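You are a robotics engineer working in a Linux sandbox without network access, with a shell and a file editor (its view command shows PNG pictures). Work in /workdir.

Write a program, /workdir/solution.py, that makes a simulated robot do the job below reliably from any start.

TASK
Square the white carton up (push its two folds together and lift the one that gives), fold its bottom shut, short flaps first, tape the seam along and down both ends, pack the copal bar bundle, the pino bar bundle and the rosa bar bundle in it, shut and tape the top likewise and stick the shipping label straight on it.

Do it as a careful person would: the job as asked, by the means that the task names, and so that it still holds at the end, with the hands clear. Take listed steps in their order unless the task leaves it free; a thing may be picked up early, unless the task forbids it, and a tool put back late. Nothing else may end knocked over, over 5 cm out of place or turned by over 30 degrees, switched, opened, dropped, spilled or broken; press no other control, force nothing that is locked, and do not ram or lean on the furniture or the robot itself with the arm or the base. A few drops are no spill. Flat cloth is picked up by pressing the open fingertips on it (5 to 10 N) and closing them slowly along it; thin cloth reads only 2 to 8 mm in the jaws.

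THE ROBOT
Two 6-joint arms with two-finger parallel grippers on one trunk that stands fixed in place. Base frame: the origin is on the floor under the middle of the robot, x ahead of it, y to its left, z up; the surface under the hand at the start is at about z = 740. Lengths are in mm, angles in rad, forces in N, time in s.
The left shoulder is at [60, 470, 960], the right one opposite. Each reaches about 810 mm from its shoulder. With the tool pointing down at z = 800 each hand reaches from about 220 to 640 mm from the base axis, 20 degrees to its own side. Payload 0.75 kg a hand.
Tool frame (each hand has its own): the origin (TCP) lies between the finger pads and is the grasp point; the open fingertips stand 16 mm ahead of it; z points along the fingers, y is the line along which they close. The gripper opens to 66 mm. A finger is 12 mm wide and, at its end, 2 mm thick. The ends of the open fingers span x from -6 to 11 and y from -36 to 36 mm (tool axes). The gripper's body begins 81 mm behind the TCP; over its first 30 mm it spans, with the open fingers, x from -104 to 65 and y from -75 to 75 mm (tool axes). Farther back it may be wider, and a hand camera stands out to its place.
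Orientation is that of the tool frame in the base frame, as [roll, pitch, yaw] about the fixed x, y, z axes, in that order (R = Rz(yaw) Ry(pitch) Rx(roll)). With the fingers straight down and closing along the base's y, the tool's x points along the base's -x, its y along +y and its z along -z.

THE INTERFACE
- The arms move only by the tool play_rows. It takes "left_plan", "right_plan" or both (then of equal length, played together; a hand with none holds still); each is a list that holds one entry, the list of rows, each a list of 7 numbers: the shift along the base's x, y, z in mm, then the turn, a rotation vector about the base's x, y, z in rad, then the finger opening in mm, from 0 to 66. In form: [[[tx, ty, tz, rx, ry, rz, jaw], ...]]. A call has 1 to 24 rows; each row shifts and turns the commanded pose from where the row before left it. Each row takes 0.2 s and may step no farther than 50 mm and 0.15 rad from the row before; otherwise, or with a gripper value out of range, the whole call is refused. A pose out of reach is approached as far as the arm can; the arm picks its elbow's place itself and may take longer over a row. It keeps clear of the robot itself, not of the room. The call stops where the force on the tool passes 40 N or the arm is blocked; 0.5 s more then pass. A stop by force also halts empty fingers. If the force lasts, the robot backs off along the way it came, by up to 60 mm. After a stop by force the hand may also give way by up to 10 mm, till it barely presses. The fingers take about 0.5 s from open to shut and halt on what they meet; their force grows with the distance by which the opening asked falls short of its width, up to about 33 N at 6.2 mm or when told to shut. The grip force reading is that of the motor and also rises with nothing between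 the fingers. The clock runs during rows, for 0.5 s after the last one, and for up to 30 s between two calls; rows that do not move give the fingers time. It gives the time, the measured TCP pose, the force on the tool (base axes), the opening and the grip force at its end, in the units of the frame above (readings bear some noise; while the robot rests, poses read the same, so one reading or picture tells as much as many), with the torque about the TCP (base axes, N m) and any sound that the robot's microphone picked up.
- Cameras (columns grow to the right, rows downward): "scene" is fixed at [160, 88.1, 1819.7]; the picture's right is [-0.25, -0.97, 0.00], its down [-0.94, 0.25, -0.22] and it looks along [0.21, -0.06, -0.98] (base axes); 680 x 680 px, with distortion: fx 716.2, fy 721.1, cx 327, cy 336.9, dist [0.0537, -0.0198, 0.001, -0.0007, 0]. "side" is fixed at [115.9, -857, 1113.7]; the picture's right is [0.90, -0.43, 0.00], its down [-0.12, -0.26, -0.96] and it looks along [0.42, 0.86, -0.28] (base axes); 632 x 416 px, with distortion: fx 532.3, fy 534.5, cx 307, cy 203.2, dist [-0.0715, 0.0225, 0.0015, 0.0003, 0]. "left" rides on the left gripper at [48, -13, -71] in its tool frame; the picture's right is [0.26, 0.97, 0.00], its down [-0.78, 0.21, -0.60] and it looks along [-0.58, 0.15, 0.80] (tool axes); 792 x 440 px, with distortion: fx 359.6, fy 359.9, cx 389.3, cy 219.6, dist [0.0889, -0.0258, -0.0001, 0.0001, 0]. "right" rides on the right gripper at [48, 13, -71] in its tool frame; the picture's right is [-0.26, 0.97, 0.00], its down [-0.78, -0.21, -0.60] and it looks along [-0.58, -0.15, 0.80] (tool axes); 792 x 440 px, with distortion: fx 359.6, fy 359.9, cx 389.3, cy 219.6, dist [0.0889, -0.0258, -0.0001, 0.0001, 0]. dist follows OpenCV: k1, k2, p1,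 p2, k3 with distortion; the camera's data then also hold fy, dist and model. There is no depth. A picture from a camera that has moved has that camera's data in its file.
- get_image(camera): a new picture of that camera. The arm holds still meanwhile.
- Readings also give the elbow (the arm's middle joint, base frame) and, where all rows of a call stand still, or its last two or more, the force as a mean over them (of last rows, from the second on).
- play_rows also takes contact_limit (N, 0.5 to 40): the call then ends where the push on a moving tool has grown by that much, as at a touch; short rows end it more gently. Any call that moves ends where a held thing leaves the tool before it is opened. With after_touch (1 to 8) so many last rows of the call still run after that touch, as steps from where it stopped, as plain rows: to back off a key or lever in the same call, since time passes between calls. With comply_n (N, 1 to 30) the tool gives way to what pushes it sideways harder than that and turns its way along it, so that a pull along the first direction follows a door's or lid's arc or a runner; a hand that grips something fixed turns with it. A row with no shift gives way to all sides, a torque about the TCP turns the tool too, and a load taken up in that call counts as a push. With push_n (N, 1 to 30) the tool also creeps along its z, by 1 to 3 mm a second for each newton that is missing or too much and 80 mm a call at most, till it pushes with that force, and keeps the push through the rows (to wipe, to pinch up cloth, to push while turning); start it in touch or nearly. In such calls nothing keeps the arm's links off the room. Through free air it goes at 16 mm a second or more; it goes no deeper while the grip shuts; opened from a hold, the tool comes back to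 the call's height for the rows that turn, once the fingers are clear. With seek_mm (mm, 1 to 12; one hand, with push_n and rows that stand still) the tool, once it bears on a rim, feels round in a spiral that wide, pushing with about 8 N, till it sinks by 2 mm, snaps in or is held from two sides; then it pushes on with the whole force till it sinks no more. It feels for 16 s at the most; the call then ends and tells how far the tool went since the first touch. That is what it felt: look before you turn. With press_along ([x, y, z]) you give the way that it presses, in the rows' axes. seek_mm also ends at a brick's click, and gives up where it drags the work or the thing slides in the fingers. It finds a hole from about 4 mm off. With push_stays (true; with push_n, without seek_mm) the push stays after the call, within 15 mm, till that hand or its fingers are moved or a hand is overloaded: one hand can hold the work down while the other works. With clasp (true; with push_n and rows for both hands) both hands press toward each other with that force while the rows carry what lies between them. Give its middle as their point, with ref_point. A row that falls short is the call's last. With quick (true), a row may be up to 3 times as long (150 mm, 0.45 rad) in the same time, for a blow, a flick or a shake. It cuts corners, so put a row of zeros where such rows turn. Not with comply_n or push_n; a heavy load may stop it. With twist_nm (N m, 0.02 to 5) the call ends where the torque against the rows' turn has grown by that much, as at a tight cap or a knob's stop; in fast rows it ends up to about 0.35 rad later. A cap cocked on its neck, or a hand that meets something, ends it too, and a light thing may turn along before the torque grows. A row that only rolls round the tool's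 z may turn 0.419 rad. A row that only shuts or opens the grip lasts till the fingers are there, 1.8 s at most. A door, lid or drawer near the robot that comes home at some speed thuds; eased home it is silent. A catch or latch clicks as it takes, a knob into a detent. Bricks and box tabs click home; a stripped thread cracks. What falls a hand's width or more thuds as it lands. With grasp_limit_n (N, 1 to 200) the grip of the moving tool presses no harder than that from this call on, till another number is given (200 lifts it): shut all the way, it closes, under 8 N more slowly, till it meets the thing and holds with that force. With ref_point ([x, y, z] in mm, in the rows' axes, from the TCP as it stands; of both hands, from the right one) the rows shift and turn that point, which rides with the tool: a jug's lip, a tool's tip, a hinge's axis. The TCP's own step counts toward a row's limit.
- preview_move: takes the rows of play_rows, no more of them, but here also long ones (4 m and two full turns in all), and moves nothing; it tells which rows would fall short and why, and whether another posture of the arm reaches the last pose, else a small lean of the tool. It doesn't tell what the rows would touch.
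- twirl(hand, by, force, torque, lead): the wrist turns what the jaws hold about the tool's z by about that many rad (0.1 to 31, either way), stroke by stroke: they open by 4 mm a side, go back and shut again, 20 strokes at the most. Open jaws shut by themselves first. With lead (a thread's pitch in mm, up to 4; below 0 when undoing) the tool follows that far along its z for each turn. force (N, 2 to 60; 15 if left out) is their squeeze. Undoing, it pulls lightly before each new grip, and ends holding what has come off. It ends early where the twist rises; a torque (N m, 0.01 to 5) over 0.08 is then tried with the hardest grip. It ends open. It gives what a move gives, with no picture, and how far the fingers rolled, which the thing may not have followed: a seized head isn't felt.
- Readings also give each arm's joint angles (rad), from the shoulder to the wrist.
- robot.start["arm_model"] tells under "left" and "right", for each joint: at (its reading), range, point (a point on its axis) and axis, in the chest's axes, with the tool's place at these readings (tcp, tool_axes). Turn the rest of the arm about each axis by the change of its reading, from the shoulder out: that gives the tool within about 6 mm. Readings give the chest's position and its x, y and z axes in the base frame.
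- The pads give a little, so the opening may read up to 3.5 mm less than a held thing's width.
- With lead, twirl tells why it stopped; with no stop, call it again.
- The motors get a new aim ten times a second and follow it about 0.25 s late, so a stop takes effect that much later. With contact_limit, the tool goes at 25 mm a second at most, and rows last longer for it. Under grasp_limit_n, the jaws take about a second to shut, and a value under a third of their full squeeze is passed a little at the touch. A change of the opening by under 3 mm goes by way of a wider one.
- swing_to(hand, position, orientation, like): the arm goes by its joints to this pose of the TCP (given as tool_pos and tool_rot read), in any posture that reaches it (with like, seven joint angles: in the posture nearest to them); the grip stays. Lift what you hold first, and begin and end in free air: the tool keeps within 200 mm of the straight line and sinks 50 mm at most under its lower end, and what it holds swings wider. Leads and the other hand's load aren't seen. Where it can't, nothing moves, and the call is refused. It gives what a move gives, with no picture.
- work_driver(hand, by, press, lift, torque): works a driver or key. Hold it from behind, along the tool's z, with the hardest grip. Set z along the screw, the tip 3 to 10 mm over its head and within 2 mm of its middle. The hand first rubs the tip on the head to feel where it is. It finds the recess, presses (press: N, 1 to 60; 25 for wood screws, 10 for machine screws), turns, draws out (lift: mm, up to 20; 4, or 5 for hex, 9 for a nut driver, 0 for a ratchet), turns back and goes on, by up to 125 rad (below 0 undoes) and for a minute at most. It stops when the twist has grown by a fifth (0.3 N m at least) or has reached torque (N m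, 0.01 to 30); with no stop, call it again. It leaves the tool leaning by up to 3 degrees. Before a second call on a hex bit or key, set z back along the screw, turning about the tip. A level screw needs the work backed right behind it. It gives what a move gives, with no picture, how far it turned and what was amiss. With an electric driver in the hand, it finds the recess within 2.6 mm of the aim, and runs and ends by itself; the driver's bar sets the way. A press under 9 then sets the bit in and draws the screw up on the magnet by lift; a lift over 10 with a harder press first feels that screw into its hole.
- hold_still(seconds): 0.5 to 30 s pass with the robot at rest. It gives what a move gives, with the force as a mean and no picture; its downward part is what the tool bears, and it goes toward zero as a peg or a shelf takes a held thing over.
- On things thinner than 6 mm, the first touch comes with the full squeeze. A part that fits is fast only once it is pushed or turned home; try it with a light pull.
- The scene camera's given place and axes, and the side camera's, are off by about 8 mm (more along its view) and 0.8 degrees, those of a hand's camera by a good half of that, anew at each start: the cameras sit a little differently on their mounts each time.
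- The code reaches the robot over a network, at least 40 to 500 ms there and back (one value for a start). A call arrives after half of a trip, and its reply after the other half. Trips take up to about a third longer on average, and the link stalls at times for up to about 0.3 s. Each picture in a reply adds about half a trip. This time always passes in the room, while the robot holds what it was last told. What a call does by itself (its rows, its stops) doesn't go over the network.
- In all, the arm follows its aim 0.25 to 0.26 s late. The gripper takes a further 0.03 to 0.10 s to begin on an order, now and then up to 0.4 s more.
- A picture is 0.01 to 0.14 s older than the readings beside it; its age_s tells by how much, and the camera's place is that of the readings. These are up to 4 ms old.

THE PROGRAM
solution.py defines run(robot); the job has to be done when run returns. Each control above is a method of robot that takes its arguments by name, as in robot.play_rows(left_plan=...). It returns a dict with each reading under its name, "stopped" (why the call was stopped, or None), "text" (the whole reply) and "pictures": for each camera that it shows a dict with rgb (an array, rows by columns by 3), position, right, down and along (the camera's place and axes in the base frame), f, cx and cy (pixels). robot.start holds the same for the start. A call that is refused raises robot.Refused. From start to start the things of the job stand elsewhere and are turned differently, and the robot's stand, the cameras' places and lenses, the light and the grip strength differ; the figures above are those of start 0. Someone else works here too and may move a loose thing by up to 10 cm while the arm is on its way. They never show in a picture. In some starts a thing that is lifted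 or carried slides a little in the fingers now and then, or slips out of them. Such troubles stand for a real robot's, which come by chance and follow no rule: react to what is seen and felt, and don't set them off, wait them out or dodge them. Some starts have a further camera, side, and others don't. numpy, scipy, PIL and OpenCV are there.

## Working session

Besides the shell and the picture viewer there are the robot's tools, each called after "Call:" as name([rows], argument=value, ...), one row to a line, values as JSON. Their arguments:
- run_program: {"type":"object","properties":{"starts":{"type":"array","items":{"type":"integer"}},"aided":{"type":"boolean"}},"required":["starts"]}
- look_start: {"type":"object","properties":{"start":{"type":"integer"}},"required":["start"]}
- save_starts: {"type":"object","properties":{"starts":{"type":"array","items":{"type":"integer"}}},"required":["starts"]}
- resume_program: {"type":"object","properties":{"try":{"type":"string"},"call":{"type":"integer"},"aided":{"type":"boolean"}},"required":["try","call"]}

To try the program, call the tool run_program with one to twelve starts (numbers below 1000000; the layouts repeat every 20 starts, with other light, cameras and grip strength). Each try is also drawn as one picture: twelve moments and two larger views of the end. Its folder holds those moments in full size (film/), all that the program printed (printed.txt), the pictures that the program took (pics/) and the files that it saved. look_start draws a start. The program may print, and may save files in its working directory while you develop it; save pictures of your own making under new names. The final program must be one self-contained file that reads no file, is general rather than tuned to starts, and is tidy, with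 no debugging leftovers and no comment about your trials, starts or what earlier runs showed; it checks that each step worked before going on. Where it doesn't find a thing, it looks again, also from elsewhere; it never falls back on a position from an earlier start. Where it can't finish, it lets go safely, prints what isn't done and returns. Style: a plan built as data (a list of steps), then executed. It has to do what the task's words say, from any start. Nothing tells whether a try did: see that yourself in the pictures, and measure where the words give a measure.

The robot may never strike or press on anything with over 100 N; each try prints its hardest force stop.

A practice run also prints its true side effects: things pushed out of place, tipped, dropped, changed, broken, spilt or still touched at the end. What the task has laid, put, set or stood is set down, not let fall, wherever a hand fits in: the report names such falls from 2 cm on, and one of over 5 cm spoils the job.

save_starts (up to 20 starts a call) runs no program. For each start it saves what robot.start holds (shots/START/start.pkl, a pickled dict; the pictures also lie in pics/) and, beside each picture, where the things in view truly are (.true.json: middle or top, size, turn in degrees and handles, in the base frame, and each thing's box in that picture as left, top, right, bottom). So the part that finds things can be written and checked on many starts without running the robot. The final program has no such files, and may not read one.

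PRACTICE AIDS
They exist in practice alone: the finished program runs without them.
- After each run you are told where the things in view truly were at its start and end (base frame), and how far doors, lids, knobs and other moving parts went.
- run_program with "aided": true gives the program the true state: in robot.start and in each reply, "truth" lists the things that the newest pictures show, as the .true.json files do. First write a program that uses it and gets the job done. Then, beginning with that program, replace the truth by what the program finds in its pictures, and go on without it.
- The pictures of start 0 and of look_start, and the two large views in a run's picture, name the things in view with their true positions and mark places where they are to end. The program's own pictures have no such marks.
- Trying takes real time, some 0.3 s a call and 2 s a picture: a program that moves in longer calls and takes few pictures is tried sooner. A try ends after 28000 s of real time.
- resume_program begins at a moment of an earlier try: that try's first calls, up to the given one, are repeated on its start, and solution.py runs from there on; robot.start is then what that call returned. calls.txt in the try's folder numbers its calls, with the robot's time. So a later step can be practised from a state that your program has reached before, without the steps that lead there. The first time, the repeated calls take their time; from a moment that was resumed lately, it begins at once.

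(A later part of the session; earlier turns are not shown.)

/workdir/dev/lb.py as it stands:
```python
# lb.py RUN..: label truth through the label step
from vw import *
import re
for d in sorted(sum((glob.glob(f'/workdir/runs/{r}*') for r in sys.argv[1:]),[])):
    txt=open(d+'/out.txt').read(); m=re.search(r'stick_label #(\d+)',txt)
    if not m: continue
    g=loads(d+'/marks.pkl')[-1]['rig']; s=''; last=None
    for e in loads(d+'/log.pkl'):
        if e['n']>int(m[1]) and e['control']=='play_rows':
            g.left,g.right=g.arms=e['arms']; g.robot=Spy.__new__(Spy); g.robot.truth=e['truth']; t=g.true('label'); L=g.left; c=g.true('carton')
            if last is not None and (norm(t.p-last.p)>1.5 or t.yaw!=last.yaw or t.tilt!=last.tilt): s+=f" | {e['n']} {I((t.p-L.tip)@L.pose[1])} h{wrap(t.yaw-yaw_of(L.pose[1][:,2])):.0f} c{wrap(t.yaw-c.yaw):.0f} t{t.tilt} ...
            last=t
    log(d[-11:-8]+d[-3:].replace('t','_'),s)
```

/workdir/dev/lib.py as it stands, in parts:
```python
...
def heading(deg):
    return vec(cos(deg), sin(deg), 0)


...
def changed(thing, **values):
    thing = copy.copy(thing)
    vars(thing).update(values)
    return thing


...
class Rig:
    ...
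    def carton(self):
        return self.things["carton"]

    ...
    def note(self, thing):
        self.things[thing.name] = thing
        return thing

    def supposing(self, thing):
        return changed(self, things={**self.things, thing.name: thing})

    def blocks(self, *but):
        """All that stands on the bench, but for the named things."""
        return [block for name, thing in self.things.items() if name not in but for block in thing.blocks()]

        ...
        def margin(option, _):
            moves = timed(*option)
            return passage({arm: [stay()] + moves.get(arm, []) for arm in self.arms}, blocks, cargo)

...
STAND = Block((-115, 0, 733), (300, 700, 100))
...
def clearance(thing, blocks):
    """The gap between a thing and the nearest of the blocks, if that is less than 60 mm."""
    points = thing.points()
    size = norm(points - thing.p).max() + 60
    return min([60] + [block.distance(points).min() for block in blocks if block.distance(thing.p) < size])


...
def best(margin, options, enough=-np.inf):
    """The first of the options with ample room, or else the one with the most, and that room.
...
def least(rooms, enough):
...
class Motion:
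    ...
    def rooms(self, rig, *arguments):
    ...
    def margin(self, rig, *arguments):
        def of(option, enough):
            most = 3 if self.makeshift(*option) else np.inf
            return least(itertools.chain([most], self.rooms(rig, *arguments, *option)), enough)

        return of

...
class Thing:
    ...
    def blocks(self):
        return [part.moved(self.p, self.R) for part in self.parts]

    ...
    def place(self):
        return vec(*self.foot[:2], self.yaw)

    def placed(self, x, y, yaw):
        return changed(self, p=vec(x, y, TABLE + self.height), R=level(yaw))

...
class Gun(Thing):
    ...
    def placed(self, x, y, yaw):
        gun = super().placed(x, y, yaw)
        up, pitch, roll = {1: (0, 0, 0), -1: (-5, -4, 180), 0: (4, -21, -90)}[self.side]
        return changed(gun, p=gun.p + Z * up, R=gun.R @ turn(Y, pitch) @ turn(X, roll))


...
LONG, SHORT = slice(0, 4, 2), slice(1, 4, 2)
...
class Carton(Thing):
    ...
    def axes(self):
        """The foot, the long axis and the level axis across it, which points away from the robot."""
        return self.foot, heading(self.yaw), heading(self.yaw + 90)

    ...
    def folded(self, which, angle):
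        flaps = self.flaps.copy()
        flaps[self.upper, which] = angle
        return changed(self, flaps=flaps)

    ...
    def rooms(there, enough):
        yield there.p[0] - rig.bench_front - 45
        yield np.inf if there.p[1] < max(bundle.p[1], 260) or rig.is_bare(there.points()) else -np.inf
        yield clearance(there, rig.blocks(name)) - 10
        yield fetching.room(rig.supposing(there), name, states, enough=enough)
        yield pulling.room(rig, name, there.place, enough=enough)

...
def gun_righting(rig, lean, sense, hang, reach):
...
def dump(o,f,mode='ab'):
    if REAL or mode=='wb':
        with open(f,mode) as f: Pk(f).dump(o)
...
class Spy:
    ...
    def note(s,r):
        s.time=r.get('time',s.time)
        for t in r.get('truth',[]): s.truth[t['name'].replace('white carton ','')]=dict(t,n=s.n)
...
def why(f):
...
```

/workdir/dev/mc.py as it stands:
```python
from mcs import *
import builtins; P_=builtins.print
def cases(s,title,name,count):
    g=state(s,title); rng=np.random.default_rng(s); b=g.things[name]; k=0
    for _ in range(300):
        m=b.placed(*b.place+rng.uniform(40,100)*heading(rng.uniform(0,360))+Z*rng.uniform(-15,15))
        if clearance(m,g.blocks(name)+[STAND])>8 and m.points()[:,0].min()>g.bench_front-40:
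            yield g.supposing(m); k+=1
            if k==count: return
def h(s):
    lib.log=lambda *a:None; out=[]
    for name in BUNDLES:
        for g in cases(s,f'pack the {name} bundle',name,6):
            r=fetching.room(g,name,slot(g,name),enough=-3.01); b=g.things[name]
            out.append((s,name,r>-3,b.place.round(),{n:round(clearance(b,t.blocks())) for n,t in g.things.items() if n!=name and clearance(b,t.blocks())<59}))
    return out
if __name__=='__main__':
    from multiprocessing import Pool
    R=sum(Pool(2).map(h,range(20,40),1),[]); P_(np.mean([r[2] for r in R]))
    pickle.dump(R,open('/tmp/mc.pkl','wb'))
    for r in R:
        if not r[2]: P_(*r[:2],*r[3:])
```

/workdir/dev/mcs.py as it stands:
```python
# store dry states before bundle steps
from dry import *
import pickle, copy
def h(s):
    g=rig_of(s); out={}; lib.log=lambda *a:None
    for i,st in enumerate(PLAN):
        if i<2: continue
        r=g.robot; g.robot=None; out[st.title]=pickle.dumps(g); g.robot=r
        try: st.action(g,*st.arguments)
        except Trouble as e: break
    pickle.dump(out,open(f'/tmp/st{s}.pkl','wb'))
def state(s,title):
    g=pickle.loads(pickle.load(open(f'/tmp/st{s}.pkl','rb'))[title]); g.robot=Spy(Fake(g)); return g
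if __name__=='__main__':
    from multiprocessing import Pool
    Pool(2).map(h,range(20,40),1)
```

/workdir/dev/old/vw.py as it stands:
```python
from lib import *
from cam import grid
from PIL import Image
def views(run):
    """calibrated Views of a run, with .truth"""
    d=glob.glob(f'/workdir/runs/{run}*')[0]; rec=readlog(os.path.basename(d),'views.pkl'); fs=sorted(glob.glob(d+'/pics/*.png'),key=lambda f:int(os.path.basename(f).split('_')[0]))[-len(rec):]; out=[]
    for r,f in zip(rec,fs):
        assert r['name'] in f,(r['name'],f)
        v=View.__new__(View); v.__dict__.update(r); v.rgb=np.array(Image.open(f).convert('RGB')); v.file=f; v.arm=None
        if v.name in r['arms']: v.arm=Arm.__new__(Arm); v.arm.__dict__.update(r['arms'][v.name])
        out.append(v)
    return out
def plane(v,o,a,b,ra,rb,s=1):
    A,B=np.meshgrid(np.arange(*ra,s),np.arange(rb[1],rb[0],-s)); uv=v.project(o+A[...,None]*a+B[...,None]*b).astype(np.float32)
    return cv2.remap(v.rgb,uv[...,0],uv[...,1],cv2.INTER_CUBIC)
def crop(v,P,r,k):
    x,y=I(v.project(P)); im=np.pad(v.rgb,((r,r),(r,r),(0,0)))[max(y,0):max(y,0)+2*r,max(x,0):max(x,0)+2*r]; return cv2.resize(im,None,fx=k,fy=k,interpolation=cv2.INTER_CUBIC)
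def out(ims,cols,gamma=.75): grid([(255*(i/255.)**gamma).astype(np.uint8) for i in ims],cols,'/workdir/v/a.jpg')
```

View /workdir/v/a.jpg

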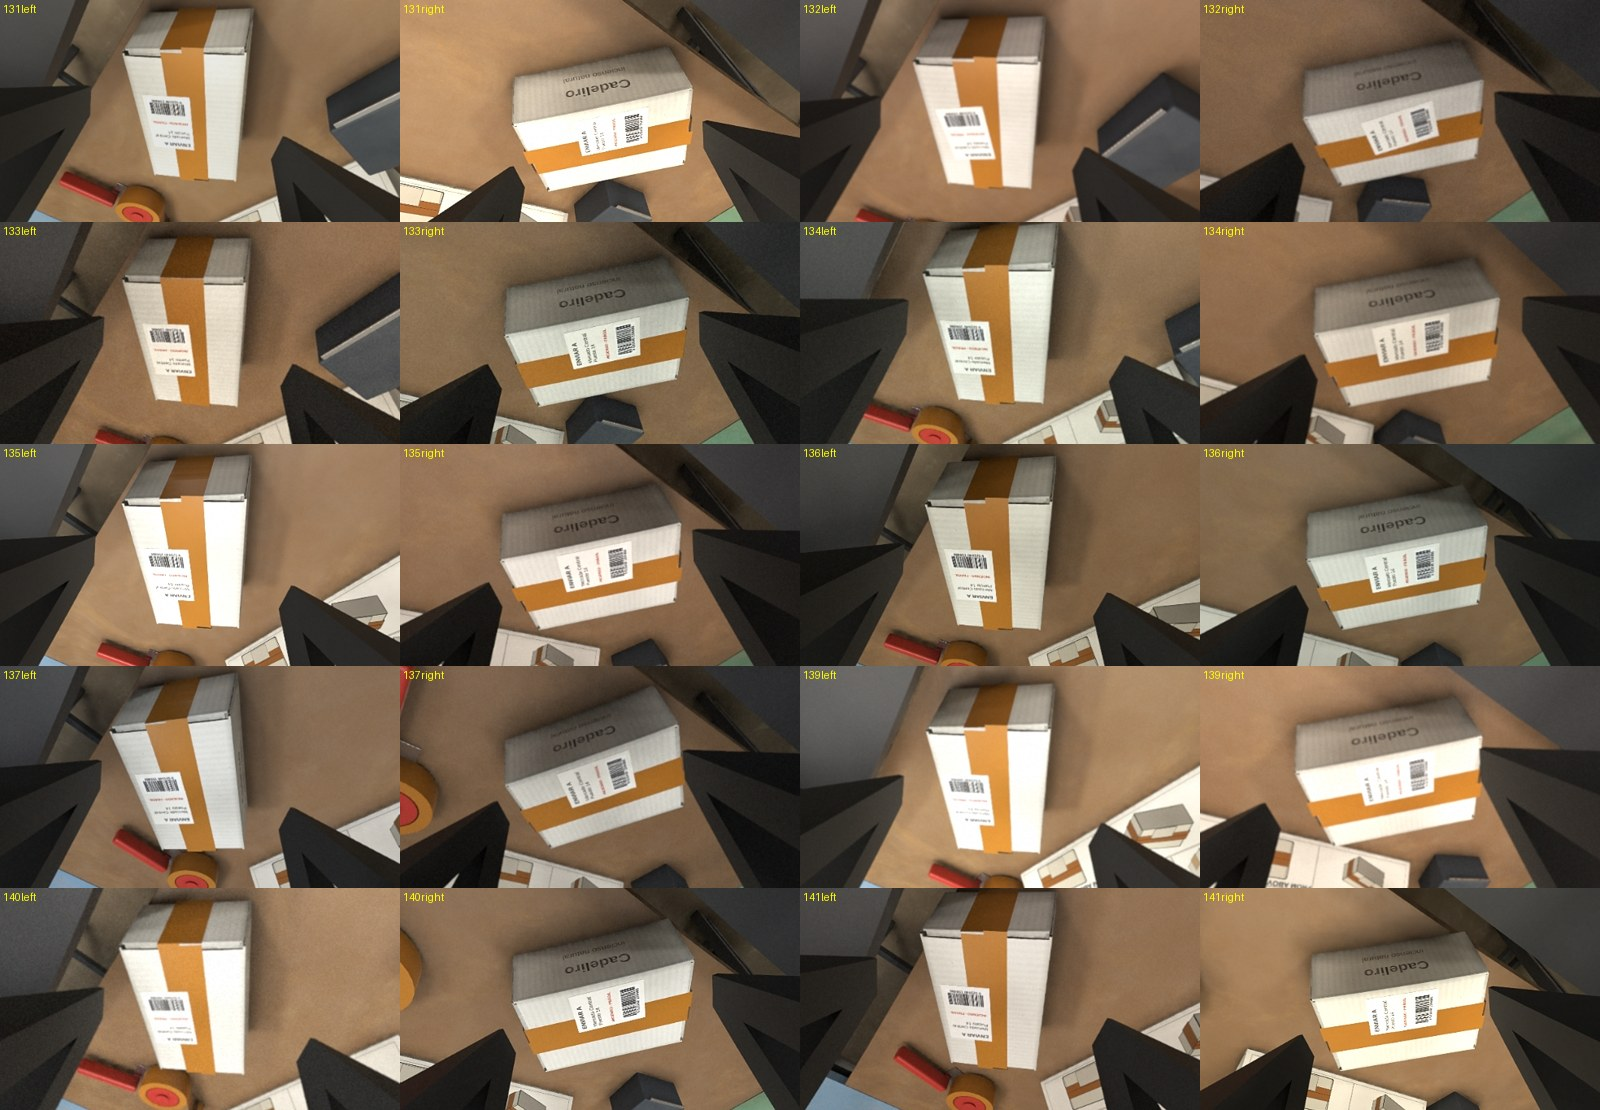

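```bash
cd /workdir/dev; export OMP_NUM_THREADS=1; cat > mg.py <<'E'
from mc import *
def gcases(s,count):
    g=state(s,'take the tape gun for the bottom'); g.note(g.carton.folded(LONG,53)); rng=np.random.default_rng(s); gun=g.things['gun']; k=0
    a=gun.foot+100*heading(gun.yaw); b=g.carton.foot+200*g.carton.axes[1]
    while k<count:
        com=a+rng.random()*(b-a)+rng.normal(size=3)*[80,80,0]; yaw=rng.uniform(-180,180); m=changed(gun,side=rng.choice([1,-1])).placed(*(com-105*heading(yaw))[:2],yaw)
        if clearance(m,g.blocks('gun')+[STAND])>0 and com[0]>g.bench_front+10: k+=1; yield g.supposing(m)
def h(s):
    lib.log=lambda *a:None; out=[]
    for g in gcases(s,8):
        o,r=best(gun_righting.margin(g),gun_righting.options,-15); b=g.things['gun']
        out.append((s,round(r),b.side,b.place.round(),why(lambda:least(gun_righting.rooms(g,*o),-np.inf)),{n:round(clearance(b,t.blocks())) for n,t in g.things.items() if n!='gun' and clearance(b,t.blocks())<59}))
    return out
if __name__=='__main__':
    from multiprocessing import Pool
    R=sum(Pool(2).map(h,range(20,40),1),[]); P_([np.mean([r[1]>t for r in R]) for t in(-3,-9,-14)])
    pickle.dump(R,open('/tmp/mg.pkl','wb'))
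    for r in R:
        if r[1]<=-3: P_(*r)
E
time timeout 250 python3 mg.py; python3 lb.py 083_start11[123] 07?_start92 07?_start72 2>&1 | cut -c1-330
```

```text
[np.float64(0.93125), np.float64(0.9375), np.float64(0.94375)]
22 -25 1 [ 669. -521.  107.] m-25 r.reach[12] {'leaflet': 0}
22 -14 -1 [ 490. -212. -119.] m-14 r.b[ 394 -198  898][6, 7] {'carton': 2, 'leaflet': 59}
23 -14 1 [ 337. -286.  -40.] m-14 r.b[ 389 -221  898][6, 13] {'carton': 2, 'leaflet': 38}
26 -16 1 [ 356. -272.  -67.] m-34 r.t[ 431 -381  767][2, 20] {'carton': 1}
28 -16 1 [ 346. -182.  -61.] m-33 r.b[ 394 -198  898][1, 21] {'carton': 0}
30 -6 1 [ 525. -398.  -16.] m-6 r.b[ 597 -178  872][2, 24] {'leaflet': 3}
32 -15 1 [ 375. -215.  -25.] m-32 r.b[ 311 -181  922][6, 21] {'carton': 1, 'leaflet': 52}
33 -29 1 [ 628. -785.   98.] m-29 r.reach[15] {}
38 -12 1 [ 500. -174. -106.] m-12 r.b[ 394 -198  898][6, 10] {'carton': 28, 'leaflet': 22}
39 -55 -1 [ 688. -646.   95.] m-55 r.reach[12] {'leaflet': 20}
39 -28 -1 [ 309. -440.    7.] m-28 r.reach[6]q6=-3.1 {'leaflet': 8}
076_72 | 510 [14 -3 25] h29 c58 t29 w0.4 | 511 [14 -3 24] h28 c57 t28 w0.4 | 512 [17 0 27] h158 c141 t123 w0.4 | 513 [17 -4 28] h21 c-9 t39 w0.4 | 514 [16 -5 28] h29 c2 t32 w0.4 | 515 [16 14 26] h29 c2 t13 w0.4 | 516 [15 14 26] h29 c2 t10 w0.4 | 517 [-9 -37 218] h28 c2 t0 w8.6
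077_92 | 543 [-12 4 25] h28 c65 t29 w0.2 | 544 [-12 3 25] h28 c65 t28 w0.2 | 545 [-14 -2 26] h150 c158 t122 w0.2 | 546 [-13 5 26] h18 c-8 t42 w0.2 | 547 [-14 6 25] h28 c2 t31 w0.2 | 548 [-13 -12 23] h28 c2 t13 w0.2 | 549 [-13 -11 23] h28 c2 t11 w0.2 | 550 [-5 40 218] h28 c2 t1 w8.2 | 551 [-5 40 220] h28 c2 t0 w8.2
83_111 | 497 [0 -3 33] h0 c39 t36 w0.0 | 498 [1 -3 33] h1 c39 t36 w0.0 | 499 [3 -2 31] h1 c0 t39 w0.0 | 501 [1 16 27] h1 c0 t1 w0.0 | 502 [2 18 27] h1 c1 t0 w0.0 | 503 [-70 -23 202] h2 c1 t0 w8.1 | 505 [-71 -21 203] h1 c0 t0 w8.1
83_112 | 570 [21 -5 23] h42 c57 t29 w0.3 | 571 [21 -3 24] h42 c57 t28 w0.3 | 572 [24 0 24] h137 c138 t122 w0.3 | 573 [24 -5 25] h34 c-6 t41 w0.3 | 574 [25 -6 25] h42 c1 t32 w0.3 | 575 [24 -4 24] h42 c2 t27 w0.3 | 576 [22 -5 22] h42 c2 t57 w0.3 | 577 [21 -40 214] h48 c8 t2 w8.4 | 578 [22 -38 216] h48 c8 t0 w8.4 | 579 [22 -38 217]
83_113 | 502 [-17 3 24] h27 c47 t29 w0.0 | 503 [-17 2 24] h26 c46 t28 w0.0 | 504 [-15 -3 23] h148 c142 t123 w0.0 | 505 [-16 4 22] h14 c-15 t47 w0.0 | 506 [-16 5 21] h27 c0 t32 w0.0 | 507 [-15 -13 19] h27 c0 t12 w0.0 | 508 [-14 -12 20] h27 c0 t9 w0.3 | 509 [10 35 212] h27 c1 t0 w8.4 | 510 [11 37 214] h27 c1 t0 w8.4 | 511 [12 36 2
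real	0m6.816s
user	0m11.716s
sys	0m0.104s
```

```bash
cd /workdir/dev; ls src; wc -l src/*; cmp ../solution.py final_086.py && echo same
```

```text
00_head.py
05_shapes.py
10_arm.py
20_cam.py
30_rig.py
35_room.py
40_things.py
45_sight.py
50_start.py
55_bundles.py
60_carton.py
65_flaps.py
70_plan.py
   114 src/00_head.py
    63 src/05_shapes.py
    97 src/10_arm.py
   169 src/20_cam.py
   218 src/30_rig.py
   212 src/35_room.py
   300 src/40_things.py
   232 src/45_sight.py
    82 src/50_start.py
   165 src/55_bundles.py
   219 src/60_carton.py
   377 src/65_flaps.py
   156 src/70_plan.py
  2404 total
same
02:50 WHOLE PROGRAM written in dev/src (50_start,55_bundles,60_carton,65_flaps,70_plan). mk.py [final|dev] [help] [tries=N] [stop=I] [RUN_start:step]; sv.py -> surveys/NN.pkl; dry.py [layouts] kinematic dry run (export OMP_NUM_THREADS=1).
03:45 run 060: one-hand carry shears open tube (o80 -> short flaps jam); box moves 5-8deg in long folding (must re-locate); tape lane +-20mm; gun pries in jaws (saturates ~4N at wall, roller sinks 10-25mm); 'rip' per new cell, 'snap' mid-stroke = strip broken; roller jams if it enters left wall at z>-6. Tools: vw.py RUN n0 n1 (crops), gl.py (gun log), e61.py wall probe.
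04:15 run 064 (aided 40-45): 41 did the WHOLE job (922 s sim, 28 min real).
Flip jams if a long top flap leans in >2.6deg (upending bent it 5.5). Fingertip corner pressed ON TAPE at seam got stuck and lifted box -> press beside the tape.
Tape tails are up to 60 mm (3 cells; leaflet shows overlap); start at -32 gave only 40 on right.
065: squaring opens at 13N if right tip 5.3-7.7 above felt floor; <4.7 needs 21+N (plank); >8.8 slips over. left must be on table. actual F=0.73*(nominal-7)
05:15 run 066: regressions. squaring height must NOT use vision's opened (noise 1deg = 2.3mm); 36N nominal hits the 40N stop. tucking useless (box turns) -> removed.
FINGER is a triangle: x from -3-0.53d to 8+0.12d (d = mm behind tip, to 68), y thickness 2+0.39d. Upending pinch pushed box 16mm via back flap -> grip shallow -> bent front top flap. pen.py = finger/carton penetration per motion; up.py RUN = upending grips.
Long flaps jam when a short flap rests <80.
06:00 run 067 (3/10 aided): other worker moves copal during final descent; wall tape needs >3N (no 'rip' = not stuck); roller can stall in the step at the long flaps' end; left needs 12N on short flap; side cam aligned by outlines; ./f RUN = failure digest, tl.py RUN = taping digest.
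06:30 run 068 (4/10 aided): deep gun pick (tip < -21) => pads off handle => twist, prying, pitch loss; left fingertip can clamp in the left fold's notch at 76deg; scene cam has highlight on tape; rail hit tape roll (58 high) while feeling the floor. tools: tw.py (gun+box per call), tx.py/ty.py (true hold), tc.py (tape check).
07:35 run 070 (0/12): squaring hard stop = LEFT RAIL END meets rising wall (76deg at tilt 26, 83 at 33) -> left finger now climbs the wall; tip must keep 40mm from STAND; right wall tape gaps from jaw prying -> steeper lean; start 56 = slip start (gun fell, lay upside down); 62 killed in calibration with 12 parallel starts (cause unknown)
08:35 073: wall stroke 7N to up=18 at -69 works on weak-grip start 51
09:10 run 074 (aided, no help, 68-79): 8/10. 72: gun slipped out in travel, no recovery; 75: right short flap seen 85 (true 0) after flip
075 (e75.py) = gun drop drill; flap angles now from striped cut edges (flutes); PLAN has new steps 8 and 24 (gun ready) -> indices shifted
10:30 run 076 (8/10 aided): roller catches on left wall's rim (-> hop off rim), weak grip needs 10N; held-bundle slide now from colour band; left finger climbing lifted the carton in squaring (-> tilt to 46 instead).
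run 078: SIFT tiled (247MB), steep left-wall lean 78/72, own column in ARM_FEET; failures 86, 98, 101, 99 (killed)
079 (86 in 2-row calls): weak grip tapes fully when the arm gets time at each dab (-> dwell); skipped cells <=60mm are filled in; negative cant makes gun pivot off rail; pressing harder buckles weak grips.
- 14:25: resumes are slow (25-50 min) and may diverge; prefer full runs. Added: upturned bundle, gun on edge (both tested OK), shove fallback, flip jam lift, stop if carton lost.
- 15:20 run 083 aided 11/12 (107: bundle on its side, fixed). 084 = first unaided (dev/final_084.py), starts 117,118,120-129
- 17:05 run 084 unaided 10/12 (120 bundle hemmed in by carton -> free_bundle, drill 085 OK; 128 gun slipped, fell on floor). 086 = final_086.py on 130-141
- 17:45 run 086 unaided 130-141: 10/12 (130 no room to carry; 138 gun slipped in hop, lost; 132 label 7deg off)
```

```bash
cd /workdir/dev; cat src/70_plan*
```

```text
# ---------------------------------------------------------------- where the carton is worked on

class Station:
    """A kind of work on the carton: about where the arms do it best, and the motions that it takes."""

    offsets = vec(mixes((0, 18, -18, 36, -36, 55), (0, -18, 18, -36, 36, -52, -70, -90), (0, -6, 6, -12, 12)))

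    def __init__(self, usual, motions, drifts=()):
        self.usual, self.motions = vec(usual), motions
        self.drifts = drifts   # degrees by which the carton may turn during the work

    def margin(self, rig, mover, place, enough):
        def rooms():
            yield there.carton.foot[0] - rig.bench_front - 40
            yield clearance(there.carton, rig.blocks("carton") + [STAND]) - 5
            for motion, *arguments in self.motions(there):
                yield motion.room(there, *arguments, enough=enough)
            for drift in self.drifts:
                turned = rig.supposing(rig.carton.placed(*place + drift * Z))
                spare = motion.room(turned, *arguments, enough=min(enough, 20 * enough) - AMPLE) + AMPLE
                yield max(spare, spare / 20)
            if mover:
                yield mover.room(rig, place, enough=enough - 5) + 5

        there = rig.supposing(rig.carton.placed(*place))
        return least(rooms(), enough)

    def best_place(self, rig, mover=None):
        """The place with the most room, among those that the mover can bring the carton to, and that room."""
        return best(functools.partial(self.margin, rig, mover), self.usual + self.offsets, -4)


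SQUARING = Station((395, -100, -84), lambda rig: [(squaring,), (upending, TAPING.usual)])
TAPING = Station((355, -150, -40), lambda rig: [(short_folding,), (long_folding,), (taping, LEAST_STEEP)], (-5, 3))
TURNING = Station((350, -110, -62), lambda rig: [(turning,)])
PACKING = Station((347, -100, -62), lambda rig: [(parting,), *((spreading, arm) for arm in rig.arms),
                                                 *((fetching, name, slot(rig, name))
                                                   for name in BUNDLES if name in rig.things)])
LABELLING = Station((368, -135, -55), lambda rig: [(labelling,)])


def bring(rig, station):
    """Move the carton, unless it is square and there is room for the work where it is."""
    miss = np.zeros(3)
    for attempt in range(3):
        carton = rig.carton
        room = station.margin(rig, None, carton.place, -4)
        square = not carton.stands or abs(carton.opened - 90) < (5, 6, 7)[attempt]
        if square and room > (4, 1, -3)[attempt] or carton.opened > 60 and not carton.stands:
            return
        mover = dragging if not carton.stands else carrying if np.abs(carton.folds[SHORT]).max() < 35 else clasping
        place, more = station.best_place(rig, mover)
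        if square and room > max(more - 3, -3):
            return
        check(attempt < 2, "the carton does not stay where it is put")
        if more < -3:
            shove(rig, station.usual)
            locate(rig, "carton")
            continue
        if attempt and mover.room(rig, place + miss) > 0:
            place = place + miss
        rig.go(*approach(rig, "carton", mover, place))
        locate(rig, "carton")
        miss = np.clip(place - rig.carton.place, -5, 5)


# ---------------------------------------------------------------- the plan

class Step:
    """What is to be done, how, and how many steps before it are to be done again if it fails."""

    def __init__(self, title, action, *arguments, back=0):
        self.title, self.action, self.arguments, self.back = title, action, arguments, back


def shutting(end):
    return [Step(f"have the tape gun ready for the {end}", return_gun),
            Step(f"place the carton to shut its {end}", bring, TAPING),
            Step(f"fold the short {end} flaps", fold_short_flaps, back=1),
            Step(f"fold the long {end} flaps", fold_long_flaps, back=2),
            Step(f"take the tape gun for the {end}", take_gun, back=4),
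            Step(f"tape the {end}", tape_seam, back=5),
            Step(f"lay the tape gun back after the {end}", return_gun),
            Step(f"check the tape on the {end}", check_tape, back=6)]


PLAN = [Step("calibrate the arms and cameras", calibrate),
        Step("find the things", survey, back=1),
        *(Step(f"lay the {name} bundle aside", make_room, name) for name in BUNDLES[::-1]),
        Step("place the flat carton", bring, SQUARING),
        Step("square the carton", square_up, back=1),
        Step("stand the carton bottom up", stand_up),
        *shutting("bottom"),
        Step("place the carton to turn it over", bring, TURNING),
        Step("turn the carton over", turn_over),
        Step("place the carton to pack it", bring, PACKING),
        Step("spread the long top flaps", spread_long_flaps, back=1),
        Step("pack the copal bundle", pack, "copal"),
        Step("pack the pino bundle", pack, "pino"),
        Step("part the packed bundles", part_bundles),
        Step("pack the rosa bundle", pack, "rosa"),
        *shutting("top"),
        Step("place the carton to label it", bring, LABELLING),
        Step("stick the label on", stick_label)]
TRIES = 6


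def let_go(rig):
    """Lay down what the hands hold, and take them clear."""
    for arm in rig.arms:
        if arm.width < 10:
            arm.carried = 0.0, Z
        p, R = arm.goal
        away = [Way(*within_reach(arm, p + Z * up - R[:, 2] * back, R), speed=60) for up, back in ((25, 15), (75, 45))]
        jaw = None if arm.carried[0] else min(arm.width + 12, 66)
        rig.go({arm: [Way(jaw=jaw, rows=4), *away[:1 + (p[2] < TABLE + 220)]]}, grasp_limit_n=200)
    lay_gun_down(rig)
    rig.park(*rig.arms)


def attempt(rig, title, action, *arguments):
    try:
        action(rig, *arguments)
    except Trouble as trouble:
        print(f"Could not {title}: {trouble}.")
        return False
    return True


def recover(rig):
    """Take the hands clear and look for the carton; tell whether the work can go on."""
    def insist(*step):
        return any(attempt(rig, *step) for _ in range(TRIES))

    insist("take the hands clear", let_go)
    return rig.bare is None or insist("find the carton again", locate, "carton")


def execute(rig, index=0):
    failures = collections.Counter()
    while index < len(PLAN):
        step = PLAN[index]
        if attempt(rig, step.title, step.action, *step.arguments):
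            index += 1
            continue
        failures[step] += 1
        if not recover(rig) or failures[step] == TRIES:
            print("Not done: " + "; ".join(step.title for step in PLAN[index:]) + ".")
            return
        index -= step.back
    if attempt(rig, "take the hands clear", let_go):
        print("The carton is packed, taped and labelled.")


def run(robot):
    execute(Rig(robot))
```

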